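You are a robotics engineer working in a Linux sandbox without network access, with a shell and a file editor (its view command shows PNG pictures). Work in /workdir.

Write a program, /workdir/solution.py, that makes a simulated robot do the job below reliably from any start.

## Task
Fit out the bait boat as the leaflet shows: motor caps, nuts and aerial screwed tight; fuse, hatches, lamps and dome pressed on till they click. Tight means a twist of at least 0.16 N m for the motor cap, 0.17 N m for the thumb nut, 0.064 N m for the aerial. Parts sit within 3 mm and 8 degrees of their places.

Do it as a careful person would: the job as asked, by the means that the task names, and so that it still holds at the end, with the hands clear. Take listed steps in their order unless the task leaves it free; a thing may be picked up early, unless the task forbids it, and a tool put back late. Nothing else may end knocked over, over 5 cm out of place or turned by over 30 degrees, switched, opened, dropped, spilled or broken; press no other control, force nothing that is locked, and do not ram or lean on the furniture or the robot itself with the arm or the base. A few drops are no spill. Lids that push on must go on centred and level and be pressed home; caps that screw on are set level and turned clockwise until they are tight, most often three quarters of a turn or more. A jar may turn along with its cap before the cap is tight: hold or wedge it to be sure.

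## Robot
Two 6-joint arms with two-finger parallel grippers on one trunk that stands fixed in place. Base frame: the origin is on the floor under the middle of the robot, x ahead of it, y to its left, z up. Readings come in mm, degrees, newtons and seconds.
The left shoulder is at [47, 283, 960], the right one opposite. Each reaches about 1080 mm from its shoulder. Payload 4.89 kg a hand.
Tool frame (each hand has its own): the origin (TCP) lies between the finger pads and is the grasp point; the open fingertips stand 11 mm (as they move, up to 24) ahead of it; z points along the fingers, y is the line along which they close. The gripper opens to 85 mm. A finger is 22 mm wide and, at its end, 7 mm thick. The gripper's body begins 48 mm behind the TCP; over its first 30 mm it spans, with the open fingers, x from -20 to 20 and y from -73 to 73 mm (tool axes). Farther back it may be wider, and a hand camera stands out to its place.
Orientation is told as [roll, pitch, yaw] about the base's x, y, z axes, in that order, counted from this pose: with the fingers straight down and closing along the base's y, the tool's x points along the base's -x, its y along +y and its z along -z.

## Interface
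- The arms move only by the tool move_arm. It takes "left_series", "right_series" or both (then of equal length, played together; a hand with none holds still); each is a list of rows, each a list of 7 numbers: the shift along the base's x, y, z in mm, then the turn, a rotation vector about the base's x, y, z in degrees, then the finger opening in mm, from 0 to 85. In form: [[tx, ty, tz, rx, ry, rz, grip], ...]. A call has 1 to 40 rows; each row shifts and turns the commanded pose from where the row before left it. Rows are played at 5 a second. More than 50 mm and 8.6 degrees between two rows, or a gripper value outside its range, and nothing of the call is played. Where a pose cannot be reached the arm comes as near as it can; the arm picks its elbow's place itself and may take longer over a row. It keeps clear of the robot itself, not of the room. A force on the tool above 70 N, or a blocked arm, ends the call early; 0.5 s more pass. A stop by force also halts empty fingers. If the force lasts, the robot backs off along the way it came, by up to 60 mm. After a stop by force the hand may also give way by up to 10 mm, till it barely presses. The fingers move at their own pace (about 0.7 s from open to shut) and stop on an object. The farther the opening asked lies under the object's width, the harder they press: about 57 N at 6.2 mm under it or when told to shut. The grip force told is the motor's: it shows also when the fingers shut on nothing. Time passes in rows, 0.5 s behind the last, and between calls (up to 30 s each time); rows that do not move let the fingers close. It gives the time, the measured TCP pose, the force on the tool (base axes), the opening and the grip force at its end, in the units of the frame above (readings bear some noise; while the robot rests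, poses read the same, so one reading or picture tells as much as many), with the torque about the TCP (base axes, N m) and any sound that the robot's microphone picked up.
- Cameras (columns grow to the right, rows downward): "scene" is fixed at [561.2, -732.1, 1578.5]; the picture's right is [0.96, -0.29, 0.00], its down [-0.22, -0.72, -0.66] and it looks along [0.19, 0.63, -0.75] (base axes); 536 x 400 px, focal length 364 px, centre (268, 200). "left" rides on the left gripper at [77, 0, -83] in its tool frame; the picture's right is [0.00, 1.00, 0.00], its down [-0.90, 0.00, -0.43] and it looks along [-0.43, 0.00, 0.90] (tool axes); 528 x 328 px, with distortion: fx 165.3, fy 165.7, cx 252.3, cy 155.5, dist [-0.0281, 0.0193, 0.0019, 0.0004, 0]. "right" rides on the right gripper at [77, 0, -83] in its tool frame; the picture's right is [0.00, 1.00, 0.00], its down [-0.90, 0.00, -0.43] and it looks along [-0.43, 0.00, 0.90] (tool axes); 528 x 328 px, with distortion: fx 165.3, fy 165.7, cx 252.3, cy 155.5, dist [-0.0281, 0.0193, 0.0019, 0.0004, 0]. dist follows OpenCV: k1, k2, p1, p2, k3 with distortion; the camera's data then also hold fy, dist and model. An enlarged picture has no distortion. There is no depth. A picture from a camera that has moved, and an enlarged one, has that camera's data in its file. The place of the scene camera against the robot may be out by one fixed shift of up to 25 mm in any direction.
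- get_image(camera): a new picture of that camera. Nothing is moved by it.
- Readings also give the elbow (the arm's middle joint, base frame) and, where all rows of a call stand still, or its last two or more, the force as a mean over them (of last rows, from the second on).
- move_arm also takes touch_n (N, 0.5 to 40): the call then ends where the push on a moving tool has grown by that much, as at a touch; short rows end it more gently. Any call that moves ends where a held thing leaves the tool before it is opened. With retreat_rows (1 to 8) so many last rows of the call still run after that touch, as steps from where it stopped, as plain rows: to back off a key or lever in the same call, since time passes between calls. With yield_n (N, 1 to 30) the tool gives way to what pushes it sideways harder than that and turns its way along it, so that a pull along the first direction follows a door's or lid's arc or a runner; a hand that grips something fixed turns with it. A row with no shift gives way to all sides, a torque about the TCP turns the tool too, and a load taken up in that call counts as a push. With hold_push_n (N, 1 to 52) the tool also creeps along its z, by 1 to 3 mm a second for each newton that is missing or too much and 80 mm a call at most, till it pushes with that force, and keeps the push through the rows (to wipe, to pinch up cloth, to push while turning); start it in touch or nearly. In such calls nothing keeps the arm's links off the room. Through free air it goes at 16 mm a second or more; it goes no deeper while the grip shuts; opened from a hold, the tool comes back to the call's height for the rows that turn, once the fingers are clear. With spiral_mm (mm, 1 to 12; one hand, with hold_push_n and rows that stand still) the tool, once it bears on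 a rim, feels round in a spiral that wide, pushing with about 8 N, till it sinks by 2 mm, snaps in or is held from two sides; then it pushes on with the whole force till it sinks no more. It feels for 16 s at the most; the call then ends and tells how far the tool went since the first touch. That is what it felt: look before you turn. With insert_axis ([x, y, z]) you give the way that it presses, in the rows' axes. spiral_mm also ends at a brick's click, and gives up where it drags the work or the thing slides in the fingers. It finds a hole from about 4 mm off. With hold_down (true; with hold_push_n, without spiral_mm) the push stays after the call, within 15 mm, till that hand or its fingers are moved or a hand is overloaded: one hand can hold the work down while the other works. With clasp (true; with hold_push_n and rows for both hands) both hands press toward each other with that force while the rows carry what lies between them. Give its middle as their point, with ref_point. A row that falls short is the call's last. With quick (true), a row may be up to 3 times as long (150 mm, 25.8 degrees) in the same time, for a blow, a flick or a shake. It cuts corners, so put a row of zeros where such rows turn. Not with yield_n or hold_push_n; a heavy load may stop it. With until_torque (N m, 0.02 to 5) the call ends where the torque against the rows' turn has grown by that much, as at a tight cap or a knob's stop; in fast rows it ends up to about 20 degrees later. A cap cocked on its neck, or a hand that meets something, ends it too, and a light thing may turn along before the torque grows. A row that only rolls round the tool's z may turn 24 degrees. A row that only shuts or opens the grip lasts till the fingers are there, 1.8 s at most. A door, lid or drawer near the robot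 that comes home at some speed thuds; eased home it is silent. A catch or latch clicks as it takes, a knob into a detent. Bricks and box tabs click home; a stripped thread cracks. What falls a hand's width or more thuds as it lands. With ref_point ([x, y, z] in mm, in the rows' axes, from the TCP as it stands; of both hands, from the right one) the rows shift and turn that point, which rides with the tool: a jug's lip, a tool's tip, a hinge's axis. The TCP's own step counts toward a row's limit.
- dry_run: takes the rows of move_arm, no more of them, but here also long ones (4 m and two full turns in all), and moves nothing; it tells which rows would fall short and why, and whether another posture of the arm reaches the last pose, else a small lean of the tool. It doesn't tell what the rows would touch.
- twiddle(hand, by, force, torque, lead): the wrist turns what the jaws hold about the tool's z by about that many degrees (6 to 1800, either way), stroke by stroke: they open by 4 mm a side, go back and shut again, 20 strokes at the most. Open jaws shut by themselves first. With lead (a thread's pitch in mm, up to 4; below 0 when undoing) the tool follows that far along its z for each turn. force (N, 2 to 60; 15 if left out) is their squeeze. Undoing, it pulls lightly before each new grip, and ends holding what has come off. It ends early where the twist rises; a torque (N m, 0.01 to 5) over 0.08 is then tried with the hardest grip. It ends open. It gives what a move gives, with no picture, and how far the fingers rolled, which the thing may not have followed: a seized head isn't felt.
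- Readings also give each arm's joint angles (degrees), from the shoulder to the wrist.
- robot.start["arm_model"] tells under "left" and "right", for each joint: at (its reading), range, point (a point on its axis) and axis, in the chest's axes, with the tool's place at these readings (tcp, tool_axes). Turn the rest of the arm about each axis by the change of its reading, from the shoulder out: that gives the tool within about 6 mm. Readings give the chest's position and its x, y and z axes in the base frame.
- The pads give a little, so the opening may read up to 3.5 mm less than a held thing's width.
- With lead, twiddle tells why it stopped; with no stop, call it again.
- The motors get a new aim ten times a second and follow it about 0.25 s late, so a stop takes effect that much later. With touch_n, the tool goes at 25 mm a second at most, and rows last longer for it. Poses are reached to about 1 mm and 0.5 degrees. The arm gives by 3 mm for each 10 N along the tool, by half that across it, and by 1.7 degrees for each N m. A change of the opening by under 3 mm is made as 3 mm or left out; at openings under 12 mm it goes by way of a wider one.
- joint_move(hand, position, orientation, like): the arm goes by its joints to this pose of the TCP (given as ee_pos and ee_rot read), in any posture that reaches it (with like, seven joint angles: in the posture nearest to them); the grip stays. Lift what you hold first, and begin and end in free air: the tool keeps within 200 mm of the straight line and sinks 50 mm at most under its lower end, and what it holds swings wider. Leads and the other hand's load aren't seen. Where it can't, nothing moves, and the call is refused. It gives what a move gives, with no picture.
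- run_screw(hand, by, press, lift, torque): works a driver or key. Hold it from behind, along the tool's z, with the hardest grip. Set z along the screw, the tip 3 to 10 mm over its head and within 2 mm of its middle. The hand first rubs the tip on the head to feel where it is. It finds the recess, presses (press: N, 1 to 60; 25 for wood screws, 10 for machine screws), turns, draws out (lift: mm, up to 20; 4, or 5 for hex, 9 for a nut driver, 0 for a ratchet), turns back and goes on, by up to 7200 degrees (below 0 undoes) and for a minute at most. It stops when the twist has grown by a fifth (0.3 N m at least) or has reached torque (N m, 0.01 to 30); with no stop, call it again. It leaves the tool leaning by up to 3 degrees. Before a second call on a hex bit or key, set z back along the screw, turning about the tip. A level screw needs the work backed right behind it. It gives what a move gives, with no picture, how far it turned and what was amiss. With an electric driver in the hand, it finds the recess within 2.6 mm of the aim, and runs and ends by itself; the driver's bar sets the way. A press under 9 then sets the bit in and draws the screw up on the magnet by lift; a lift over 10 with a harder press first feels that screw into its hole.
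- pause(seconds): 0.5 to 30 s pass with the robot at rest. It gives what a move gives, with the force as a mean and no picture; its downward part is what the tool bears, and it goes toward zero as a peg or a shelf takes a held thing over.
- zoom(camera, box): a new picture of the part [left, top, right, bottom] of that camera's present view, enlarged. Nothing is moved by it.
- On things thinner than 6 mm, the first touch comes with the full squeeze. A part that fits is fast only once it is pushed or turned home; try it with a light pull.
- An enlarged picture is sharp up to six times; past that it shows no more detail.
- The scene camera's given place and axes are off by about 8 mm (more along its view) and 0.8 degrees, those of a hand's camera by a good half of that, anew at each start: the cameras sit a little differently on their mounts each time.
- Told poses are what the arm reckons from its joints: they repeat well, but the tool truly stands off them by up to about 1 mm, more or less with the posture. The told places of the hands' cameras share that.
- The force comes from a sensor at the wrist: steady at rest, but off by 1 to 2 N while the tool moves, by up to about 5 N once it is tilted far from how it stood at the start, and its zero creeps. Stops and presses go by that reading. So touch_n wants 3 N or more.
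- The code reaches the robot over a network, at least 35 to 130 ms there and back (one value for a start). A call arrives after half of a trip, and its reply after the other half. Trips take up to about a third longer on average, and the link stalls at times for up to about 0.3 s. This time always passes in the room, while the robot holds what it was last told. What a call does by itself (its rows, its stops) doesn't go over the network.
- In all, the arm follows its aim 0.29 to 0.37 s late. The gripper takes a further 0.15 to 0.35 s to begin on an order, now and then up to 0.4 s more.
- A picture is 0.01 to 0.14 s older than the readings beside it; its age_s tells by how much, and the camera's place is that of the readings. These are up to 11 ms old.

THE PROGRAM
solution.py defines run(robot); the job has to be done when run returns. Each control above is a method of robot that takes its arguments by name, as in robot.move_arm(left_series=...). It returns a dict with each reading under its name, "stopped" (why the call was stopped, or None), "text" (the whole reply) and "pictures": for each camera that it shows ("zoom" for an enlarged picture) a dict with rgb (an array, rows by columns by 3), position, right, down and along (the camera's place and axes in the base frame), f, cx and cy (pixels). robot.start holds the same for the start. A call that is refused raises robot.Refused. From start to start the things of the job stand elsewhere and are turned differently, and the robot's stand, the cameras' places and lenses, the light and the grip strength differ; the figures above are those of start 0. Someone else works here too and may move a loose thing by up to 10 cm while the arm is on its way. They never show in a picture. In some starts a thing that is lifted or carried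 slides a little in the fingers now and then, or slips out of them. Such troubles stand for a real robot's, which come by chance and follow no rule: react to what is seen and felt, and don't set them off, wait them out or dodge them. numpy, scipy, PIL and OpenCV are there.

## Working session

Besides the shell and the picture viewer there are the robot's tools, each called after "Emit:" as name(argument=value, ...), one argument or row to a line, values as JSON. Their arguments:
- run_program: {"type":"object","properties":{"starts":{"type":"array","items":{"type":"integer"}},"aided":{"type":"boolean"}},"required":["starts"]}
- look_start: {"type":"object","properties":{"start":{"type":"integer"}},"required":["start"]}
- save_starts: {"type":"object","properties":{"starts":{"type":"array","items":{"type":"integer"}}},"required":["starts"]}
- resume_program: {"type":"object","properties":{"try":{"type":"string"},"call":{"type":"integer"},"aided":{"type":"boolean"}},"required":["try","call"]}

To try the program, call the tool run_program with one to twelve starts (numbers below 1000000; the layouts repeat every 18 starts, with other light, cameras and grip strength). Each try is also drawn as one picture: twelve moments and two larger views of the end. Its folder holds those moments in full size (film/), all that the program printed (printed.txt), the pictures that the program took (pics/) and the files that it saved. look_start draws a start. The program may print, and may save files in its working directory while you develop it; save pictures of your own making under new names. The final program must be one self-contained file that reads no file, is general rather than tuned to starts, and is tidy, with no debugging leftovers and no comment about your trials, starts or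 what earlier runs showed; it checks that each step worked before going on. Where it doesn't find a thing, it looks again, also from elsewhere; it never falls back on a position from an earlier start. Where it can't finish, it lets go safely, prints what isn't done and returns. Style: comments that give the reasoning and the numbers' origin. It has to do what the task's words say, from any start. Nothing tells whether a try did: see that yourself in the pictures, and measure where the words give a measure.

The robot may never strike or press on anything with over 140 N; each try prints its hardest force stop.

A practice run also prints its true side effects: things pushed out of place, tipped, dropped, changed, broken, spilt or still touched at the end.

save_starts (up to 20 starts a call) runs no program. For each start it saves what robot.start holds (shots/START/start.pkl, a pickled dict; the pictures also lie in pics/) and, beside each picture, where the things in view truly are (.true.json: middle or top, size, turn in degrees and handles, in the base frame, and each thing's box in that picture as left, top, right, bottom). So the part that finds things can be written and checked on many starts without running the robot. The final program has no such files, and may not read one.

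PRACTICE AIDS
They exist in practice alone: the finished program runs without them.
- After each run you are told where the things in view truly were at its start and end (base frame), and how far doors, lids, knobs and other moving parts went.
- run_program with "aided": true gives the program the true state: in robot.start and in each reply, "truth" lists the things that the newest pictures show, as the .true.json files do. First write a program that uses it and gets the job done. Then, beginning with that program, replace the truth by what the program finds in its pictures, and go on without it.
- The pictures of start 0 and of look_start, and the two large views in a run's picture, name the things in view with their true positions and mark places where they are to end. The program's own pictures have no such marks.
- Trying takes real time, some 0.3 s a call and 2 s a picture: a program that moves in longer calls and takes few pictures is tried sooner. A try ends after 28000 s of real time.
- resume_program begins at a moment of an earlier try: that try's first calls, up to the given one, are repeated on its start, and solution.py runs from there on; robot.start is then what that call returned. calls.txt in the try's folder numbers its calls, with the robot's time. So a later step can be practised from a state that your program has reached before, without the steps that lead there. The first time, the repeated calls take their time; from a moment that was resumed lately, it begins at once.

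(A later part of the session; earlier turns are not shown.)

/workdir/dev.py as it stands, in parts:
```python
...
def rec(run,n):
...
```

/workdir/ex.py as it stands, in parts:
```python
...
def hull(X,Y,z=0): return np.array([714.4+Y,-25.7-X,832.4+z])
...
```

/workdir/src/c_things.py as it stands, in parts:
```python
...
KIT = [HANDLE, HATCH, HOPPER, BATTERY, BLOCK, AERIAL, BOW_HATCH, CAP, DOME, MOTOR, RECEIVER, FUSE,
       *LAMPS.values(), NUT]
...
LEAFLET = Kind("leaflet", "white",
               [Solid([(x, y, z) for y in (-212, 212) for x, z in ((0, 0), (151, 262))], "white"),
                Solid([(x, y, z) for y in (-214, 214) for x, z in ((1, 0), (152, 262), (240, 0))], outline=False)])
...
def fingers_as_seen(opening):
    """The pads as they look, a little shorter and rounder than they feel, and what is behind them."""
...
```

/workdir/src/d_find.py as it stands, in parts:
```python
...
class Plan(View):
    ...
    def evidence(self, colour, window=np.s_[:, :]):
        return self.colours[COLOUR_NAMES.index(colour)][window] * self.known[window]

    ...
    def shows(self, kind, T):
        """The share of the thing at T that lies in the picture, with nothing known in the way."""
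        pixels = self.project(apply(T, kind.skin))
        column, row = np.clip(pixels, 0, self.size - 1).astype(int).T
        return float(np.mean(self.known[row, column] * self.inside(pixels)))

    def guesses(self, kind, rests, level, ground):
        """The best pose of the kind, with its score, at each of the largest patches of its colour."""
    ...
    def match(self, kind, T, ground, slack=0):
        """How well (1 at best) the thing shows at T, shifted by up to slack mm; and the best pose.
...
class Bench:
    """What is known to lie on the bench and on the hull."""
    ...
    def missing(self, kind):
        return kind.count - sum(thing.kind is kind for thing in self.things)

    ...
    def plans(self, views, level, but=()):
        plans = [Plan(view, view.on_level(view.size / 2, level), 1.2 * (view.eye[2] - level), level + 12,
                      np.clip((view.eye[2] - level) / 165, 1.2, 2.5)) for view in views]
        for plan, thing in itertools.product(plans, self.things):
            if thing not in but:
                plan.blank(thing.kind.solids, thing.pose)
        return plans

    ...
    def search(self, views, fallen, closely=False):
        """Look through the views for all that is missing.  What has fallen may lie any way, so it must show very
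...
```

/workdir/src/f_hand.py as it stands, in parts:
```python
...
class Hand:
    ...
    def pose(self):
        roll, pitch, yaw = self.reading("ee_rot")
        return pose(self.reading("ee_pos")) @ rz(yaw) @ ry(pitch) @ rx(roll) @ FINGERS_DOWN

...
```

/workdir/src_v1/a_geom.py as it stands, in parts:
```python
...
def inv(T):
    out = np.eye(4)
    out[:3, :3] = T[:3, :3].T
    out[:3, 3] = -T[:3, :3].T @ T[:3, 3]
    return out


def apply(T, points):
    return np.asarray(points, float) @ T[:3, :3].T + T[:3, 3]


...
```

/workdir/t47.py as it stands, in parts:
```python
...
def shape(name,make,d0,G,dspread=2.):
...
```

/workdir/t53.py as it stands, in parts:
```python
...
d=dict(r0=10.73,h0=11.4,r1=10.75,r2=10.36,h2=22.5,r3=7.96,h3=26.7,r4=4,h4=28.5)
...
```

```bash
cd /workdir; cat src/d_find.py
```

```text
# ----------------------------------------------------------------------------------------------
# Finding things by colour and silhouette.
# ----------------------------------------------------------------------------------------------
# Light and colour cast differ, so colours are told against the bench's wood in the same picture:
# the logarithms of brightness, of red over green and of blue over green, each with its spread.
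COLOURS = {
    "wood": [((0, 0, 0), (0.16, 0.035, 0.05)), ((-0.45, 0, 0), (0.3, 0.04, 0.06))],  # lit, shaded
    "olive": [((-0.3, -0.2, -0.07), (0.35, 0.045, 0.1))],
    "black": [((-0.8, -0.16, 0.2), (0.42, 0.06, 0.09))],
    "grey": [((-0.05, -0.15, 0.24), (0.33, 0.05, 0.06))],
    "white": [((0.62, -0.17, 0.23), (0.2, 0.035, 0.05))],
    "cream": [((0.47, -0.11, 0.1), (0.22, 0.035, 0.05))],
    "pine": [((0.38, -0.02, 0), (0.14, 0.035, 0.05))],
    "brass": [((-0.4, 0.1, -0.55), (0.4, 0.07, 0.17)), ((0.4, 0.03, -0.35), (0.25, 0.08, 0.2))],  # dull, in glare
    "yellow": [((-0.4, 0.04, -0.87), (0.33, 0.06, 0.28))],
    "orange": [((-0.13, 0.46, -0.7), (0.25, 0.1, 0.25)), ((0.45, 0.2, -0.05), (0.25, 0.1, 0.15))],
    "red": [((-0.4, 0.95, 0.12), (0.3, 0.27, 0.12))],
    "green": [((-0.4, -1.05, -0.5), (0.3, 0.28, 0.16))],
    "blue": [((-0.4, -0.48, 0.76), (0.37, 0.14, 0.13))],
}
COLOUR_NAMES = list(COLOURS)


def colour_values(rgb):
    r, g, b = np.moveaxis(np.log(rgb + 10), -1, 0)  # the 10 tames the grain of dark pixels
    return np.stack([(r + g + b) / 3, r - g, b - g], -1)


def wood_colour(rgb):
    """The colour values of the brown pixels, or None if they are too few to be the bench."""
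    red, green, blue = np.moveaxis(rgb, -1, 0)
    brown = (red > 1.08 * green) & (red > 1.4 * blue) & (red < 2.4 * blue)
    return np.median(colour_values(rgb[brown]), 0) if brown.mean() > 0.2 else None


def paint(view, solids, T, canvas, values, corner=(0, 0)):
    """Fill the solids' silhouettes with these values, the higher over the lower."""
    in_camera = inv(view.camera) @ T
    for i in np.argsort([apply(T, solid.points)[:, 2].max() for solid in solids], kind="stable"):
        seen = before_camera(apply(in_camera, solids[i].points))
        if len(seen) > 2:
            shape = cv2.convexHull(np.round((view.pixels(seen) - corner) * 8).astype(np.int32))
            cv2.fillConvexPoly(canvas, shape, values[i], shift=3)


class Plan(View):
    """A picture redrawn as if its camera looked straight down, with cell mm to a pixel at a level.

    For each colour it holds evidence from -1 to 1, which is 0 where the picture shows nothing.
    """

    def __init__(self, view, middle, reach, level, cell):
        steps = np.arange(-reach, reach, cell)
        x, y = np.meshgrid(middle[0] + steps, middle[1] - steps)
        seen = apply(inv(view.camera), np.stack([x, y, np.full_like(x, level)], -1))
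        pixels = view.pixels(seen).astype(np.float32)
        blur = 0.4 * cell * view.f / np.linalg.norm(view.eye - [*middle[:2], level])
        rgb = cv2.remap(cv2.GaussianBlur(view.rgb, (0, 0), blur), pixels, None, cv2.INTER_LINEAR)
        centre = np.array([view.eye[0] - x[0, 0], y[0, 0] - view.eye[1]]) / cell
        super().__init__(rgb, pose(view.eye) @ rx(180), (view.eye[2] - level) / cell, centre)
        self.cell = cell
        free = np.ones(view.rgb.shape[:2], np.float32)
        for solids, in_camera in view.in_the_way:
            paint(view, solids, view.camera @ in_camera, free, [0] * len(solids))
        self.known = cv2.remap(free, pixels, None, cv2.INTER_NEAREST) * (seen[..., 2] > 20)
        self.in_sight = self.known.copy()
        values = colour_values(rgb) - view.wood
        likely = np.array([sum(np.exp(-0.5 * (((values - mean) / spread) ** 2).sum(-1)) for mean, spread in shades)
                           for shades in COLOURS.values()])
        rival = np.array([likely[1:].max(0)] + [likely[0]] * (len(likely) - 1))  # wood against all, all against wood
        self.colours = (2 * likely / (likely + rival + 0.02) - 1).astype(np.float32)

    def blank(self, solids, T):
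        """Take what these solids cover as explained."""
        paint(self, solids, T, self.known, [0] * len(solids))

    def evidence(self, colour, window=np.s_[:, :]):
        return self.colours[COLOUR_NAMES.index(colour)][window] * self.known[window]

    def distance_to(self, mask):
        return cv2.distanceTransform(np.uint8(~mask), cv2.DIST_L2, 5) * np.float64(self.cell)

    def shows(self, kind, T):
        """The share of the thing at T that lies in the picture, with nothing known in the way."""
        pixels = self.project(apply(T, kind.skin))
        column, row = np.clip(pixels, 0, self.size - 1).astype(int).T
        return float(np.mean(self.known[row, column] * self.inside(pixels)))

    def guesses(self, kind, rests, level, ground):
        """The best pose of the kind, with its score, at each of the largest patches of its colour."""
        blur = np.median(kind.size) / 4 / self.cell
        patches = cv2.GaussianBlur(np.maximum(self.evidence(kind.colour), 0), (0, 0), blur)
        # The floor beside the bench is grey and the grass green.  A patch counts only with ground near it, and
        # where no disc much wider than the part fits in between the ground and what is known to stand on it.
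        on_ground = cv2.erode((self.evidence(ground) > 0).astype(np.uint8), np.ones((3, 3))) > 0
        radius = 25 + np.median(kind.size)
        in_the_open = self.distance_to(on_ground | (self.known < self.in_sight)) > radius
        patches *= (self.distance_to(on_ground) < radius / 2) & (self.distance_to(in_the_open) > radius)
        found = []
        for _ in range(2 * kind.count + 4):
            row, column = np.unravel_index(patches.argmax(), patches.shape)
            if patches[row, column] < 0.06:
                break
            cv2.circle(patches, (int(column), int(row)), int(0.5 * kind.size.max() / self.cell + 2 * blur), 0, -1)
            at = self.on_level((column, row), level + kind.size.min() / 2)
            found += [max((self.match(kind, kind.resting(rest, at, level, turn), ground, 8 + 0.45 * kind.size.max())
                           for turn in kind.turns(rest)), key=first) for rest in rests]
        return found

    def match(self, kind, T, ground, slack=0):
        """How well (1 at best) the thing shows at T, shifted by up to slack mm; and the best pose.

        Its silhouette should have its colours and not the ground's, and a halo round it the ground's.
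        """
        pixels = np.clip(self.project(apply(T, kind.points)), -self.size, 2 * self.size)
        corner = np.floor(pixels.min(0)).astype(int) - 5
        width, height = np.ceil(pixels.max(0)).astype(int) + 6 - corner
        n = int(slack / self.cell)
        low, high = corner - n, corner + [width, height] + n
        (x0, y0), (x1, y1) = np.clip(low, 0, self.size), np.clip(high, 0, self.size)
        labels = np.zeros((height, width), np.uint8)
        names = list(dict.fromkeys(solid.colour for solid in kind.solids))
        paint(self, kind.solids, T, labels, [1 + names.index(solid.colour) for solid in kind.solids], corner)
        if x1 <= x0 or y1 <= y0 or not labels.any():
            return 0.0, T
        body = (labels > 0).astype(np.float32)
        halo = cv2.dilate(body, np.ones((7, 7))) - cv2.dilate(body, np.ones((3, 3)))
        coloured = {name: (labels == k + 1).astype(np.float32) for k, name in enumerate(names) if name}
        area = sum(part.sum() for part in coloured.values()) + 1e-6
        weights = {name: 0.4 * part / area for name, part in coloured.items()}
        weights[ground] = weights.get(ground, 0) + 0.35 * halo / (halo.sum() + 1e-6) - 0.25 * body / body.sum()
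        score = 0
        for name, weight in weights.items():
            seen = np.zeros((high - low)[::-1], np.float32)
            seen[y0 - low[1]:y1 - low[1], x0 - low[0]:x1 - low[0]] = self.evidence(name, np.s_[y0:y1, x0:x1])
            score = score + cv2.matchTemplate(seen, weight.astype(np.float32), cv2.TM_CCORR)
        row, column = np.unravel_index(score.argmax(), score.shape)
        scale = (self.eye[2] - apply(T, kind.middle)[2]) / self.f
        return float(score.max()), shifted(T, [scale * (column - n), scale * (n - row), 0])


def support(plans, kind, T, ground):
    """The thing's score at T over all the plans that show some of it."""
    showing = [(plan, share) for plan in plans if (share := plan.shows(kind, T)) > 0.3]
    return sum(plan.match(kind, T, ground, 3)[0] for plan, _ in showing) / max(1, sum(share for _, share in showing))


def guess_hull(view, middle, level):
    """The hull's rough pose, with its score."""
    plan = Plan(view, middle, 550, level, 5)
    return max((plan.match(HULL, pose((*middle[:2], level), (0, 0, turn)), "wood", 300)
                for turn in range(0, 360, 5)), key=first)


def guess_leaflet(views, hull, level):
    """The pose behind the hull at which the sheet is bright in the views, and the bench round it is not."""
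    across, up = (g.ravel() for g in np.meshgrid(np.linspace(-200, 200, 11), (12, 60, 150, 250)))
    sheet = apply(ry(30), np.c_[0 * up, across, up])
    beside = apply(ry(30), [(0, y, z) for y in (-227, 227) for z in (15, 40, 70, 100, 150, 200)])
    points = np.vstack([sheet, beside, [(-15, y, 0) for y in np.linspace(-200, 200, 22)]])
    signs = np.where(np.arange(len(points)) < len(sheet), 1, -1)
    poses = np.array([pose((hull[0, 3] + x, hull[1, 3] + y, level), (0, 0, turn))
                      for x in range(130, 480, 10) for y in range(-300, 301, 15) for turn in range(-30, 31, 3)])
    spots = carried(poses, points)
    score = 0
    for view in views:
        values = colour_values(view.rgb) - view.wood
        paper = ((values[..., 0] > 0.2) & (values[..., 2] > 0.12)).astype(np.float32)
        paper = cv2.morphologyEx(paper, cv2.MORPH_CLOSE, np.ones((15, 15))) * 2 - 1
        pixels = view.project(spots)
        column, row = np.moveaxis(np.clip(pixels, 0, view.size - 1).astype(int), -1, 0)
        score = score + (paper[row, column] * view.inside(pixels)) @ signs
    return poses[score.argmax()]


def nudged(T, about, x):
    """T, turned about a point by the rotation vector x[3:] and shifted by x[:3], in base axes."""
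    return pose(about + x[:3], x[3:]) @ pose(-about) @ T


class Bench:
    """What is known to lie on the bench and on the hull."""

    def __init__(self, hull):
        self.hull = Thing(HULL, hull)
        self.hull_seen = True
        self.things = [self.hull]
        self.level = hull[2, 3] - DECK_HEIGHT
        self.extent = np.zeros((0, 2))  # points on which things have stood
        self.last_up = {}  # for each kind: which way was up in its own frame when it last left the fingers
        self.shunned = []  # (hand, tool pose) where the present step has gone wrong

    def loose(self, kind):
        return [thing for thing in self.things if thing.kind is kind and thing.seat is None]

    def missing(self, kind):
        return kind.count - sum(thing.kind is kind for thing in self.things)

    def is_aboard(self, point):
        return (np.abs(apply(inv(self.hull.pose), point) - HULL.middle) < HULL.size / 2 + 10)[:2].all()

    def forget(self, thing):
        self.things.remove(thing)

    def move_hull(self, T):
        self.hull.pose = T
        for thing in self.things:
            if thing.seat is not None:
                thing.pose = T @ thing.seat

    def settle(self, views, kind, T, spread, itself=None, method=seek):
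        """Lay the kind's outline on the views' edges.  Returns its pose and the share that lies on them."""
        middle = apply(T, kind.middle)
        near = [thing for thing in self.things if thing is not itself
                and np.linalg.norm(thing.middle - middle) < 80 + (thing.kind.size.max() + kind.size.max()) / 2]
        views = [view for view in views if view.inside(view.project(apply(T, kind.skin))).any()]
        screens = [view.in_the_way + [(thing.kind.solids, inv(view.camera) @ thing.pose) for thing in near]
                   for view in views]
        x, share = method(lambda x: [(view, kind.solids, inv(view.camera) @ nudged(T, middle, x), hiding)
                                     for view, hiding in zip(views, screens)], spread)
        return nudged(T, middle, x), share

    def locate_hull(self, views, spread=(4, 4, 1, 0.3, 0.3, 1.5)):
        """The hull lies loose in its chocks, so it is measured anew before each use, with what is fast on it."""
        hull = pose((*self.hull.pose[:2, 3], self.level + DECK_HEIGHT), (0, 0, heading(self.hull.pose[:3, 0])))
        aboard = [thing for thing in self.things if thing.seat is not None]

        def scene(x):
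            items = []
            for view in views:
                T = inv(view.camera) @ hull @ pose(x[:3], x[3:])
                screens = [*view.in_the_way, (HULL.solids, T)]
                screens += [(thing.kind.solids, T @ thing.seat) for thing in aboard]
                items += [(view, HULL.solids, T, screens)]
                items += [(view, thing.kind.solids, T @ thing.seat, screens) for thing in aboard if thing.fast]
            return items

        x, share = seek(scene, spread)
        note("hull", (hull @ pose(x[:3], x[3:]))[:3, 3], x, round(share, 2))  #D
        self.hull_seen = share > 0.55
        if self.hull_seen:
            self.move_hull(hull @ pose(x[:3], x[3:]))
        return self.hull_seen

    def review(self, view, wanted=None):
        """Correct the places of the loose things that the view shows well, and forget those that are gone."""
        plan = self.plans([view], self.level, but=self.things)[0]
        for thing in [thing for thing in self.things if thing.kind in KIT and thing.seat is None]:
            kind = thing.kind
            if thing is not wanted and self.unhidden(view.eye, thing) * plan.shows(kind, thing.pose) < 0.85:
                continue
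            spread = (4, 4, 0, 0, 0, 0 if kind.is_round and abs(thing.pose[2, 2]) > 0.9 else 5)
            T, share = self.settle([view], kind, thing.pose, spread, thing)
            if share < 0.8:  # shifted along itself, a long thing still fits with its sides; its colour tells
                guess = plan.match(kind, thing.pose, "wood", 25)[1]
                T, share = max((T, share), self.settle([view], kind, guess, spread, thing), key=lambda found: found[1])
            score = support([plan], kind, T, "wood")
            note("review", kind.name, (T - thing.pose)[:2, 3], round(share, 2), round(score, 2), thing is wanted)  #D
            if share > (0.55 if thing is wanted else 0.7):
                thing.pose = T
            elif thing is wanted or score < 0.1:
                self.forget(thing)

    def unhidden(self, eye, thing):
        """The share of the thing's upper half that no other thing hides from the eye."""
        points = apply(thing.pose, thing.kind.skin)
        points = points[points[:, 2] >= thing.middle[2] + (0 if thing.seat is None else 0.3 * thing.kind.size[2])][::3]
        hidden = np.zeros(len(points), bool)
        for other in self.things:
            for solid in other.kind.solids if other is not thing else ():
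                hidden |= solid.hides(apply(inv(other.pose), eye), apply(inv(other.pose), points))
        return 1 - hidden.mean()

    def plans(self, views, level, but=()):
        plans = [Plan(view, view.on_level(view.size / 2, level), 1.2 * (view.eye[2] - level), level + 12,
                      np.clip((view.eye[2] - level) / 165, 1.2, 2.5)) for view in views]
        for plan, thing in itertools.product(plans, self.things):
            if thing not in but:
                plan.blank(thing.kind.solids, thing.pose)
        return plans

    def has_moved(self, view, thing):
        """Whether the thing's colour shows clearly better a good way off its pose."""
        plan = self.plans([view], self.level, but=[thing])[0]
        here, there = (plan.match(thing.kind, thing.pose, "wood", slack)[0] for slack in (6, 70))
        note("still there?", round(here, 2), round(there, 2))  #D
        return there > here + 0.1

    def lying_level(self, views, kind, guesses):
        """The guesses that differ, laid on the views' edges: (pose, share)."""
        tried = []
        for _, T in guesses:
            if not any(np.abs(T - other)[:3, 3].max() < 5 and T[2, :3] @ other[2, :3] > 0.9 for other, _ in tried):
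                tried.append(self.settle(views, kind, T, (4, 4, 0, 0, 0, 8), method=fit))
        return tried

    def lying_askew(self, views, plans, kind, near, ground):
        """The like for a thing that may be propped on another, which takes views from several sides."""
        def placed(T, slack):
            """T with its score, shifted to where the rays through its best matches meet, but not into the bench."""
            middle, weights, pulls = apply(T, kind.middle), 0.01 * np.eye(3), np.zeros(3)
            for plan in plans:
                score, matched = plan.match(kind, T, ground, slack)
                ray = unit(apply(matched, kind.middle) - plan.eye)
                across = max(score, 0) * (np.eye(3) - np.outer(ray, ray))
                weights, pulls = weights + across, pulls + across @ (plan.eye - middle)
            T = shifted(T, np.linalg.solve(weights, pulls))
            T = shifted(T, max(self.level - apply(T, kind.points)[:, 2].min(), 0) * UP)
            return sum(plan.match(kind, T, ground, 2)[0] for plan in plans), T

        chance = np.random.default_rng(0)
        guesses = [placed(pose(near, turn) @ pose(-kind.middle), 15 + 0.3 * kind.size.max())
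                   for turn in Rotation.random(400, chance).as_rotvec(degrees=True)]
        for count, scatter in ((12, 12), (4, 6)):
            guesses = [max((placed(nudged(T, apply(T, kind.middle), np.r_[0, 0, 0, turn]), 8)
                            for turn in chance.normal(0, scatter, (12, 3))), key=first)
                       for _, T in sorted(guesses, key=first)[-count:]]
        tried = [self.settle(views, kind, T @ over, (2, 2, 3, 5, 5, 5))
                 for _, T in guesses for over in (UPRIGHT, kind.turned_over)]
        return [(T, 0.88 * share) for T, share in tried]  # a discount for their greater freedom

    def adopt(self, plans, kind, tried, ground, least):
        """Add the best of these poses while one of the kind is missing, down to that rating."""
        # Most parts have the same outline upside down; they are likelier to lie as they last did.
        up = self.last_up.get(kind, kind.rests[0][2, :3])
        while self.missing(kind) > 0:
            rated = [(support(plans, kind, T, ground) * share ** 2 * (0.75 + 0.25 * T[2, :3] @ up), share, T)
                     for T, share in tried if share > 0.6]
            if not rated or max(rated, key=first)[0] < least:
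                break
            thing = Thing(kind, max(rated, key=first)[2])
            note("found", kind.name, thing.middle, thing.pose[2, :3], np.array(sorted((a, b) for a, b, _ in rated)[::-1][:3]).ravel())  #D
            self.things.append(thing)
            tried = [(T, share) for T, share in tried if np.linalg.norm(apply(T, kind.middle) - thing.middle) > 20]
            for plan in plans:
                plan.blank(kind.solids, thing.pose)

    def find_aerial_on_block(self, views):
        """It stands 25 mm from the middle of the block, toward either end."""
        for stand in self.loose(BLOCK):
            T, share = max((self.settle(views, AERIAL, stand.pose @ pose((x, 0, 16)), (3, 3, 0, 0, 0, 0))
                            for x in (-25, 25)), key=lambda found: found[1])
            note("aerial on block", round(share, 2))  #D
            if share > 0.55:
                self.things.append(Thing(AERIAL, T))

    def surfaces(self, views, fallen):
        """The plans, level and colour of the bench; and of the deck, if something has fallen and is missing still."""
        yield self.plans(views, self.level), self.level, "wood"
        if fallen and any(map(self.missing, KIT)):
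            plans = self.plans(views, self.hull.pose[2, 3], but=[self.hull])
            for plan in plans:
                plan.blank(DECK_FITTINGS, self.hull.pose)
            yield plans, self.hull.pose[2, 3], "olive"

    def search(self, views, fallen, closely=False):
        """Look through the views for all that is missing.  What has fallen may lie any way, so it must show very
        well; otherwise its likeliest places are returned, to be looked at closely from several sides."""
        doubts = []
        for plans, level, ground in self.surfaces(views, fallen):
            for kind in KIT:
                if kind is AERIAL and self.missing(kind):
                    self.find_aerial_on_block(views)
                if not self.missing(kind):
                    continue
                rests = kind.rests if fallen else kind.rests[:1]
                guesses = [(score, T) for plan in plans for score, T in plan.guesses(kind, rests, level, ground)
                           if score > 0.15 and (level == self.level or self.is_aboard(apply(T, kind.middle)))]
                guesses = sorted(guesses, key=first, reverse=True)[:8 * kind.count + 4 * len(rests)]
                tried = self.lying_level(views, kind, guesses)
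                self.adopt(plans, kind, tried, ground, 0.45 if fallen else 0.1)
                if guesses and fallen and self.missing(kind):
                    near = apply(guesses[0][1], kind.middle)
                    doubts.append((guesses[0][0], near))
                    if closely:
                        self.adopt(plans, kind, tried + self.lying_askew(views, plans, kind, near, ground), ground, 0.2)
                        self.adopt(plans, kind, tried, ground, 0.1)
        points = np.vstack([apply(thing.pose, thing.kind.points) for thing in self.things])
        self.extent = np.vstack([self.extent, points[points[:, 2] < self.level + 10, :2]])
        return [near for _, near in sorted(doubts, key=first, reverse=True)]
```

```bash
cd /workdir; cat dev.py; cat t68.py; cat t63.py; cat pv.py
```

```text
import pickle,glob,sys,os
from PIL import Image
def note(*a): print(*a)
for _f in sorted(glob.glob('/workdir/src/*.py')): exec(compile(open(_f).read(),_f,'exec'))
np.set_printoptions(precision=2,suppress=True,linewidth=170)
def load(f,corr=np.eye(4)):
    d=pickle.load(open(f,'rb')); p=d['pic']
    told=pose(p['position']); told[:3,:3]=Rotation.from_matrix(np.array([p['right'],p['down'],p['along']]).T).as_matrix()
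    v=View(p['rgb'].astype(np.float32),told@corr,p['f'],np.array([p['cx'],p['cy']])-.5); v.told=told; v.name=f; v.hand=d['hand'] if 'hand' in d else 'left'; v.rec=d
    v.wood=wood_colour(v.rgb); v.in_the_way=[(fingers_as_seen(85),inv(CAMERA_IN_TOOL@corr))]
    return v
def draw(items,scale=2,img=None,col=(255,0,255)):
    view=items[0][0]
    im=cv2.resize(view.rgb.astype(np.uint8),None,fx=scale,fy=scale,interpolation=cv2.INTER_CUBIC) if img is None else img
    for view,solids,T,screens in items:
        P,N=outline(view,solids,T,screens,spacing=5/scale*1.5)
        for u in (view.pixels(apply(T,P))+.5)*scale-.5:
            x,y=int(round(u[0])),int(round(u[1])); im[y:y+1+(scale>1),x:x+1+(scale>1)]=col
    return im
def sheet(ims,out,cols=2):
    h=max(i.shape[0] for i in ims);w=max(i.shape[1] for i in ims)
    M=np.zeros((h*((len(ims)+cols-1)//cols),w*cols,3),np.uint8)
    for k,i in enumerate(ims): M[k//cols*h:k//cols*h+i.shape[0],k%cols*w:k%cols*w+i.shape[1]]=i
    Image.fromarray(M).save(out)

def outline_idx(view,solids,T,screens=(),spacing=4.):
    L=[outline(view,[s],T,[(solids,T),*screens],spacing) for s in solids]
    P,N,o=np.vstack([l[0] for l in L]),np.vstack([l[1] for l in L]),np.concatenate([np.full(len(l[0]),i) for i,l in enumerate(L)])
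    # express each point as a blend of two vertices of its solid
    idx=[]
    for i in np.unique(o):
        s=solids[i]; uv=view.pixels(apply(T,s.points)); ring=cv2.convexHull(uv.astype(np.float32),returnPoints=False)[:,0]
        A=s.points[ring];B=s.points[np.roll(ring,-1)];D=B-A
        q=P[o==i][:,None]-A; t=np.clip((q*D).sum(2)/np.maximum((D*D).sum(1),1e-12),0,1)
        k=np.linalg.norm(q-t[...,None]*D,axis=2).argmin(1)
        idx.append((i,ring[k],np.roll(ring,-1)[k],t[np.arange(len(k)),k][:,None]))
    return P,N,o,idx
def fit_shape(make,d0,scene,x0,spread,reaches=(6,4,3,2,2),dspread=3.):
    """make(d)->dict of solids lists; scene(x,models)->items with (view,key,T,screens)"""
    keys=list(d0); d=np.array([d0[k] for k in keys],float); dd0=d.copy(); x=np.array(x0,float); x0=x.copy(); spread=np.array(spread,float)
    for reach in reaches:
        M=make(dict(zip(keys,d))); Ms=[make(dict(zip(keys,d+0.01*e))) for e in np.eye(len(d))]
        base=scene(x,M); nud=[scene(x+.01*e,M) for e in np.eye(len(x))]
        J=[];G=[];W=[]
        for i,(v,key,T,scr) in enumerate(base):
            P,N,o,idx=outline_idx(v,M[key],T,scr)
            if len(P)==0: continue
            px=v.pixels(apply(T,P)); g,w=nearest_edges(v,px,N,reach)
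            cols=[]
            for m in Ms:
                Q=np.vstack([m[key][j].points[a]*(1-t)+m[key][j].points[b]*t for j,a,b,t in idx])
                cols.append(((v.pixels(apply(T,Q))-px)*N).sum(1)/.01)
            for n in nud: cols.append(((v.pixels(apply(n[i][2],P))-px)*N).sum(1)/.01)
            J.append(np.array(cols).T);G.append(g);W.append(w)
        J,G,W=map(np.concatenate,(J,G,W)); sp=np.r_[np.full(len(d),dspread),spread]; st=np.zeros(len(sp))
        for width in np.geomspace(1.2*reach,max(.3*reach,.8),6):
            w=W/(1+((G-J@st)/width)**2)**2/4
            A=(J.T*w)@J+np.diag(sp**-2.); st=np.linalg.solve(A,(J.T*w)@G-(np.r_[d-dd0,x-x0])/sp**2)
        d+=st[:len(d)];x+=st[len(d):]; sg=np.sqrt(np.diag(np.linalg.inv(A)))
    print('share',np.mean(W*(np.abs(G-J@st)<1.5)),'med',np.median(np.abs(G-J@st)))
    print(', '.join(f'{k}={a:.2f}({s:.2f})' for k,a,s in zip(keys,d,sg)))
    return dict(zip(keys,d)),x
KINDS={k.name:k for k in KIT+[HULL,LEAFLET]}
def rec(run,n):
    d=pickle.load(open(f'/workdir/runs/{run}/v{n:03d}.pkl','rb'))
    rgb=cv2.imdecode(np.frombuffer(d['png'],np.uint8),1)[...,::-1].astype(np.float32)
    v=View(np.ascontiguousarray(rgb),d['told']@d['mount'],d['f'],d['centre']); v.told,v.tool,v.opening,v.wood,v.d=d['told'],d['tool'],d['opening'],d['wood'],d
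    tool=inv(v.camera)@v.tool; v.in_the_way=[(fingers_as_seen(v.opening),tool)]
    if d['load']: v.in_the_way.append((KINDS[d['load']].solids,tool@d['held']))
    B=Bench(d['things'][0][1]); B.level=d['level']; B.extent=d['extent']; v.carried=None
    for name,T,seat,c in d['things'][1:]:
        t=Thing(KINDS[name],T); t.seat=seat; B.things.append(t)
        if c: v.carried=t
    v.bench=B
    return v
def overlay(v,scale=1):
    S=v.in_the_way+[(t.kind.solids,inv(v.camera)@t.pose) for t in v.bench.things if t is not v.carried and t.kind is not LEAFLET]
    return draw([(v,s,T,S) for s,T in S if s is not v.in_the_way[0][0]],scale)
def gamma(v,g=.7):
    v.rgb=(255*(v.rgb/255)**g).astype(np.float32); return v
exec(open('/workdir/pv.py').read())
run='021_start5412'
B,mount,vs=calib(run,[24,28,30,33,36],25,pose((715,25,832),(0,0,-90)))
pickle.dump((B.hull.pose,mount),open('c5412.pkl','wb'))
T=RECEIVER.resting(UPRIGHT,np.array([525,-525]),B.level,89)
ims=[]
for n in (24,45,292,442,568):
    v=pview(run,n,mount); p=B.plans([v],B.level)[0]
    print(n,'wood',v.wood,'match',p.match(RECEIVER,T,'wood',8)[0],'shows',p.shows(RECEIVER,T),'settle',B.settle([v],RECEIVER,T,(4,4,0,0,0,8),method=fit)[1])
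    px=v.project(apply(T,(8,8,32))).astype(int)
    if v.inside(px): print('   colour',colour_values(v.rgb[px[1],px[0]])-v.wood)
    for s,G in p.guesses(RECEIVER,[UPRIGHT],B.level,'wood'): print('   ',round(s,2),apply(G,RECEIVER.middle).round())
    ims.append(np.hstack([p.rgb,np.repeat((p.evidence('grey')[...,None]+1)*127,3,2)]))
Image.fromarray(np.vstack([cv2.resize(i,(700,350)) for i in ims[1::3]]).clip(0,255).astype(np.uint8)).save('v/a.png')
from dev import *
import time
run='019_start42'
V={n:rec(run,n) for n in range(46,68)}
for tr in []:
    B=rec(run,47).bench; B.last_up[HATCH]=UP; t0=time.time()
    d=B.search([V[tr[0]]],True); print(tr,'doubts',d,round(time.time()-t0,1))
    d=B.search([V[n] for n in tr],True,True); print(round(time.time()-t0,1))
    for t in B.loose(HATCH):
        P=Planner(B,t,pose(STEPS[7][1])); m=P.best('left')
        print(m and (round(m.cost,1),m.hand,m.to_seat,m.bite and (m.bite.width,m.bite.cost),m.pick[:3,2],m.pick[:3,1],m.target[2,:3],m.target[:3,3]),round(time.time()-t0,1))
import re
for run in sorted(os.path.dirname(f) for f in glob.glob('runs/01[3-9]_*/log.txt')):
    L=open(run+'/log.txt').read().splitlines(); last=None; looking=False
    for l in L:
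        if 'looking for' in l and float(l.split()[0])>100: looking=l
        m=re.search(r'\[v(\d+)\]',l)
        if m and looking and not (run.endswith('42') and int(m.group(1))>45):
            v=rec(run[5:],int(m.group(1))); print(run,m.group(1),looking); t0=time.time()
            print('    doubts',v.bench.search([v],True),round(time.time()-t0,1)); looking=False
exec(open('/workdir/dev.py').read())
import json
def pview(run,n,mount=np.eye(4),opening=85,wood=None):
    b=f'/workdir/runs/{run}/pics/{n:03d}_zoom'; d=json.load(open(b+'.json')); rgb=np.array(Image.open(b+'.png').convert('RGB')).astype(np.float32)
    v=View(rgb,None,d['f'],np.array([d['cx'],d['cy']])-.5); v.told=pose(d['position']); v.told[:3,:3]=Rotation.from_matrix(np.c_[d['right'],d['down'],d['along']]).as_matrix()
    v.tool=v.told@inv(CAMERA_IN_TOOL); v.opening=opening; w=wood_colour(rgb); v.wood=wood if w is None else w
    v.camera=v.told@mount; v.in_the_way=[(fingers_as_seen(opening),inv(v.camera)@v.tool)]
    return v
def calib(run,ns,pads,hull):
    class H: pass
    lk=Lookout.__new__(Lookout); lk.bench=Bench(hull); h=Hand.__new__(Hand); h.name='right'; h.load=None; lk.hand=h
    vs=[pview(run,n) for n in ns]; lk.calibrate(vs,pview(run,pads)); return lk.bench,h.mount,vs
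```

```bash
cd /workdir; head -50 runs/020_start38/log.txt | cut -c1-200; diff src_v1/d_find.py src/d_find.py
```

```text
   0.0 key 522.4
   9.1    [v001]
   9.1 hull guess 0.57 [711.74 -26.81 830.  ]
  13.3    [v002]
  13.3    [v003]
  17.1    [v004]
  21.0    [v005]
  28.7    [v006]
  37.2    [v007]
  37.2 calibrated left 0 0.92 [ 0.08 -3.7   3.32  0.1  -0.15 -0.57 -2.74  3.98  2.5   0.07] [-0.31 -3.83  3.16  0.08 -0.09 -0.56 -2.73  3.96  2.62  0.08]
  47.0    [v008]
  47.0    [v009]
  50.8    [v010]
  54.6    [v011]
  62.3    [v012]
  70.8    [v013]
  70.8 calibrated right 0 0.97 [-0.18 -3.53  2.07 -0.1  -0.28 -0.17  0.37 -0.21  0.7  -0.17] [-0.77 -2.27  1.98  0.07 -0.19 -0.17  0.39 -0.25  1.12 -0.13]
  70.8 found handle [520.21  14.65 779.24] [ 0. -0.  1.] [0.3  0.91 0.3  0.91]
  70.8 found battery hatch [844.43 364.99 754.24] [0. 0. 1.] [0.72 0.98 0.57 0.93 0.23 0.62]
  70.8 found battery hatch [ 794.21 -342.95  754.24] [-0. -0.  1.] [0.57 0.93 0.23 0.62]
  70.8 found hopper [ 534.53 -261.84  769.79] [ 0. -0.  1.] [0.49 0.9  0.49 0.92 0.48 0.91]
  70.8 found battery [892.43 169.55 767.79] [ 0. -0.  1.] [0.67 0.99 0.66 1.   0.24 0.73]
  70.8 found battery [592.   288.49 767.79] [ 0. -0.  1.] [0.66 1.   0.   0.65]
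  70.8 found block [ 556.23 -423.56  749.74] [-0.  0.  1.] [0.31 0.91]
  70.8 aerial on block 0.87
  70.8 found bow hatch [ 878.52 -216.54  754.74] [-0. -0.  1.] [0.57 0.89 0.56 0.88 0.56 0.88]
  70.8 found motor cap [565.22 451.26 756.25] [0. 0. 1.] [0.72 1.   0.52 0.95 0.52 0.95]
  70.8 found motor cap [542.19 192.42 756.25] [-0.  0.  1.] [0.52 0.95 0.52 0.95]
  70.8 found dome [916.07 -45.09 751.99] [-0.  0.  1.] [0.7  0.99]
  70.8 found motor [683.56 476.79 769.29] [0. 0. 1.] [0.43 0.83 0.41 0.79]
  70.8 found motor [971.71 234.48 769.29] [-0. -0.  1.] [0.41 0.79]
  70.8 found receiver [ 692.38 -392.47  757.74] [0. 0. 1.] [0.71 0.98]
  70.8 found fuse [ 601.55 -534.83  746.19] [-1. -0.  0.] [0.67 0.92]
  70.8 found white lamp [573.47  -2.35 752.54] [-1.  0.  0.] [0.48 0.96 0.47 0.96]
  70.8 found green lamp [ 782.16 -454.49  752.54] [-1.  0. -0.] [0.6 1. ]
  70.8 found red lamp [ 844.75 -422.45  752.54] [-1. -0. -0.] [0.53 1.   0.24 0.67]
  70.8 found thumb nut [ 635.62 -247.21  747.25] [-0. -0.  1.] [0.74 0.98 0.64 0.92]
  70.8 found thumb nut [ 650.3  -309.36  747.25] [-0.  0.  1.] [0.64 0.92]
  70.8 survey [('hull', [715.0, -43.0, 807.0]), ('leaflet', [1087.0, -119.0, 873.0]), ('handle', [520.0, 15.0, 779.0]), ('battery hatch', [844.0, 365.0, 754.0]), ('battery hatch', [794.0, -343.0, 754.
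  70.8 MOVE motor left cost 1.2 to seat lean 0 0 [683.56 476.79 769.29]
 105.0    [v014]
 105.0 review motor [-0.93 -0.67] 0.83 0.73 True
 105.0 seen [682.63 476.12 769.29] [-0.93 -0.67 -0.  ] -0.0
 112.1 came down [-0.63  0.18  0.18] 52 [ 1.  -0.4  0.8] None
 113.8 gripped 27.9 for 28 [ 0.6 -0.5  1.1]
 118.0    [v015]
 118.0    [v016]
 118.0 load [-0.3  -0.54 -0.2  -0.08  0.44  0.  ] 0.82
 118.0 hull [715.89 -24.42 832.89] [-0.06  0.43 -0.85 -0.01  0.06  0.1 ] 0.91
 123.9 touched [-0.25  0.06  1.36] [ 0.13 -0.02 -0.16] entry 39.6 [1.  0.2 1.3] True
67a68
>         self.in_sight = self.known.copy()
80a82,84
>     def distance_to(self, mask):
>         return cv2.distanceTransform(np.uint8(~mask), cv2.DIST_L2, 5) * np.float64(self.cell)
> 
91,93c95,100
<         # The floor beside the bench is grey and the grass green: a patch counts only with ground near it.
<         on_ground = cv2.erode((self.evidence(ground) > 0).astype(np.uint8), np.ones((3, 3)))
<         patches *= cv2.distanceTransform(1 - on_ground, cv2.DIST_L2, 3) * self.cell < 12 + np.median(kind.size) / 2
---
>         # The floor beside the bench is grey and the grass green.  A patch counts only with ground near it, and
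>         # where no disc much wider than the part fits in between the ground and what is known to stand on it.
>         on_ground = cv2.erode((self.evidence(ground) > 0).astype(np.uint8), np.ones((3, 3))) > 0
>         radius = 25 + np.median(kind.size)
>         in_the_open = self.distance_to(on_ground | (self.known < self.in_sight)) > radius
>         patches *= (self.distance_to(on_ground) < radius / 2) & (self.distance_to(in_the_open) > radius)
185c192
<         self.last_up = {}  # for each kind that was lost: which way was up in its own frame
---
>         self.last_up = {}  # for each kind: which way was up in its own frame when it last left the fingers
197c204
<     def forget(self, thing, last_pose=None):
---
>     def forget(self, thing):
199d205
<         self.last_up[thing.kind] = (thing.pose if last_pose is None else last_pose)[2, :3]
```

```bash
cd /workdir; cat > t70.py <<'EOF'
from dev import *
import time,re
def note(*a): pass
import dev; dev.note=lambda *a:None
runs=sorted(os.path.basename(os.path.dirname(f)) for f in glob.glob('runs/0[12][0-9]_*/log.txt') if int(f.split('/')[1][:3])>=16)
runs=runs[int(sys.argv[1])::2]
for run in runs:
    L=open(f'runs/{run}/log.txt').read().splitlines()
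    ns=[];mounts={}
    for l in L:
        m=re.search(r'\[v(\d+)\]',l)
        if m: ns.append(int(m.group(1)))
        if 'calibrated' in l:
            x=np.array(l.split('[')[-1].strip('] ').split(),float); mounts[l.split()[2]]=pose(x[:3],x[3:6])
            if len(mounts)==2: break
    nxt=rec(run,ns[-1]+1)
    vs=[]
    for n in ns[1:]:
        v=rec(run,n)
        if v.rgb.shape[1]/v.f<1.5: continue   # pads
        v.camera=v.told@mounts[v.d['hand']]; v.in_the_way=[(fingers_as_seen(v.opening),inv(v.camera)@v.tool)]; vs.append(v)
    old=nxt.bench
    B=Bench(old.hull.pose); B.level=old.level; B.things+= [t for t in old.things if t.kind is LEAFLET]
    t0=time.time(); B.search(vs,False)
    a=[(t.kind.name,t.middle) for t in old.things]; b=[(t.kind.name,t.middle) for t in B.things]
    lost=[(n,m.round()) for n,m in a if not any(n==k and np.linalg.norm(m-q)<5 for k,q in b)]
    new=[(n,m.round()) for n,m in b if not any(n==k and np.linalg.norm(m-q)<5 for k,q in a)]
    print(run,len(vs),'old',len(a),'new',len(b),'lost',lost,'gained',new,'missing',[k.name for k in KIT if B.missing(k)],round(time.time()-t0,1),flush=True)
EOF
export OMP_NUM_THREADS=1; (timeout 560 python3 t70.py 0 > o1.txt 2>&1 &) ; timeout 560 python3 t70.py 1 > o2.txt 2>&1; sleep 5; cat o1.txt o2.txt
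```

```text
016_start14 10 old 20 new 23 lost [] gained [('hopper', array([ 492., -269.,  769.])), ('white lamp', array([ 546., -473.,  752.])), ('thumb nut', array([ 481., -351.,  747.]))] missing [] 21.8
016_start16 10 old 23 new 23 lost [] gained [] missing [] 23.5
017_start33 10 old 23 new 23 lost [] gained [] missing [] 23.5
017_start44 10 old 23 new 23 lost [] gained [] missing [] 27.3
018_start108 10 old 23 new 23 lost [] gained [] missing [] 30.8
018_start72 10 old 23 new 23 lost [] gained [] missing [] 21.8
019_start144 10 old 23 new 23 lost [] gained [] missing [] 30.1
019_start46 10 old 23 new 23 lost [] gained [] missing [] 26.4
020_start38 10 old 23 new 23 lost [] gained [] missing [] 30.2
020_start42 10 old 23 new 23 lost [] gained [] missing [] 28.5
016_start15 10 old 23 new 23 lost [] gained [] missing [] 27.0
016_start17 10 old 23 new 23 lost [] gained [] missing [] 20.9
017_start35 10 old 23 new 23 lost [] gained [] missing [] 25.6
017_start54 10 old 23 new 22 lost [('green lamp', array([ 610., -470.,  752.]))] gained [] missing ['green lamp'] 21.8
018_start126 10 old 23 new 23 lost [] gained [] missing [] 30.0
018_start90 10 old 23 new 23 lost [] gained [] missing [] 29.9
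019_start42 10 old 23 new 23 lost [] gained [] missing [] 29.2
019_start47 10 old 23 new 23 lost [] gained [] missing [] 24.0
020_start39 10 old 23 new 23 lost [] gained [] missing [] 30.7
020_start45 10 old 23 new 23 lost [] gained [] missing [] 30.6
```

```bash
cd /workdir; sed -n 1,45p runs/017_start54/log.txt | cut -c1-160; cat > t71.py <<'EOF'
from dev import *
import re
run='017_start54'
L=open(f'runs/{run}/log.txt').read().splitlines()
ns=[];mounts={}
for l in L:
    m=re.search(r'\[v(\d+)\]',l)
    if m: ns.append(int(m.group(1)))
    if 'calibrated' in l:
        x=np.array(l.split('[')[-1].strip('] ').split(),float); mounts[l.split()[2]]=pose(x[:3],x[3:6])
        if len(mounts)==2: break
old=rec(run,ns[-1]+1).bench
G=[t for t in old.things if t.kind.name=='green lamp'][0]
B=Bench(old.hull.pose); B.level=old.level; B.things=[t for t in old.things if t is not G]
ims=[]
for n in ns[1:]:
    v=rec(run,n)
    if v.rgb.shape[1]/v.f<1.5: continue
    v.camera=v.told@mounts[v.d['hand']]; v.in_the_way=[(fingers_as_seen(v.opening),inv(v.camera)@v.tool)]
    p=B.plans([v],B.level)[0]
    sh=p.shows(G.kind,G.pose)
    print(n,'shows',round(sh,2),'match',p.match(G.kind,G.pose,'wood',5)[0],[(round(s,2),apply(T,G.kind.middle).round()) for s,T in p.guesses(G.kind,G.kind.rests[:1],B.level,'wood')])
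    if sh>.3: ims.append(cv2.resize(np.hstack([p.rgb,np.repeat((p.evidence('green')[...,None]+1)*127,3,2),np.repeat((p.evidence('wood')[...,None]+1)*127,3,2)]),(1200,400)))
Image.fromarray(np.vstack(ims).clip(0,255).astype(np.uint8)).save('v/a.png')
EOF
python3 t71.py
```

```text
   0.0 key 534.8
   8.5    [v001]
   8.5 hull guess 0.52 [818.97  26.81 830.  ]
  12.5    [v002]
  12.5    [v003]
  16.1    [v004]
  20.2    [v005]
  27.0    [v006]
  34.6    [v007]
  34.6 calibrated left 0 0.96 [-3.65 -0.65 -3.21 -0.14  0.08  0.12  2.04 -4.64  3.63 -0.02] [-3.61 -0.28 -2.66 -0.06  0.08  0.1   2.   -4.56  3.27 -0.  ]
  44.9    [v008]
  44.9    [v009]
  48.5    [v010]
  52.5    [v011]
  58.5    [v012]
  65.4    [v013]
  65.4 calibrated right 0 0.95 [ 2.5   1.32 -4.13 -0.22 -0.3  -0.69  0.5   0.38 -0.34 -0.05] [ 3.65  2.67 -4.14 -0.03 -0.44 -0.74  0.54  0.27 -0.   -0.06]
  65.4 found handle [(np.float64(0.42), 0.93), (np.float64(0.24), 0.71)]
  65.4 found battery hatch [(np.float64(0.62), 0.98), (np.float64(0.51), 0.94), (np.float64(0.5), 0.93)]
  65.4 found battery hatch [(np.float64(0.51), 0.94), (np.float64(0.5), 0.93)]
  65.4 found hopper [(np.float64(0.38), 0.9)]
  65.4 found battery [(np.float64(0.68), 1.0), (np.float64(0.6), 0.99), (np.float64(0.24), 0.67)]
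  65.4 found battery [(np.float64(0.6), 0.99)]
  65.4 found block [(np.float64(0.28), 0.94), (np.float64(0.05), 0.61)]
  65.4 aerial on block 0.89
  65.4 found bow hatch [(np.float64(0.59), 0.95)]
  65.4 found motor cap [(np.float64(0.58), 1.0), (np.float64(0.5), 0.97), (np.float64(0.49), 0.97)]
  65.4 found motor cap [(np.float64(0.5), 0.97), (np.float64(0.49), 0.97)]
  65.4 found dome [(np.float64(0.54), 0.97)]
  65.4 found motor [(np.float64(0.5), 0.95), (np.float64(0.48), 0.89)]
  65.4 found motor [(np.float64(0.48), 0.89)]
  65.4 found receiver [(np.float64(0.65), 0.98)]
  65.4 found fuse [(np.float64(0.34), 0.9)]
  65.4 found white lamp [(np.float64(0.21), 0.7)]
  65.4 found green lamp [(np.float64(0.33), 0.74)]
  65.4 found red lamp [(np.float64(0.33), 0.97), (np.float64(0.31), 0.94)]
  65.4 found thumb nut [(np.float64(0.54), 0.98), (np.float64(0.44), 0.92)]
  65.4 found thumb nut [(np.float64(0.44), 0.92)]
  65.4 survey [('hull', [815.0, 6.0, 807.0]), ('leaflet', [1177.0, -78.0, 872.0]), ('handle', [643.0, 102.0, 779.0]), ('battery hatch', [976.0, 375.0, 754.0]), 
  65.4 MOVE motor left cost 1.2 to seat lean 0 0 [647.34 285.54 768.82]
  95.5    [v014]
  95.5 review motor cap [ 0.52 -0.07] 0.87 0.72 False
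  95.5 review motor [ 0.43 -0.49] 0.87 0.74 True
  95.5 seen [647.77 285.06 768.82] [ 0.43 -0.49  0.  ] 0.0
 102.4 came down [ 0.23 -0.26  0.36] 52 [-0.3  0.1  0.1] None
2 shows 0.0 match 0.0 []
4 shows 0.0 match 0.0 []
5 shows 0.0 match 0.0 []
6 shows 0.0 match 0.0 []
7 shows 0.0 match 0.0 []
8 shows 1.0 match 0.5955721139907837 [(0.63, array([ 609., -470.,  752.]))]
10 shows 0.0 match 0.0 []
11 shows 0.0 match 0.0 []
12 shows 0.0 match 0.0 []
13 shows 0.0 match 0.0 []
```

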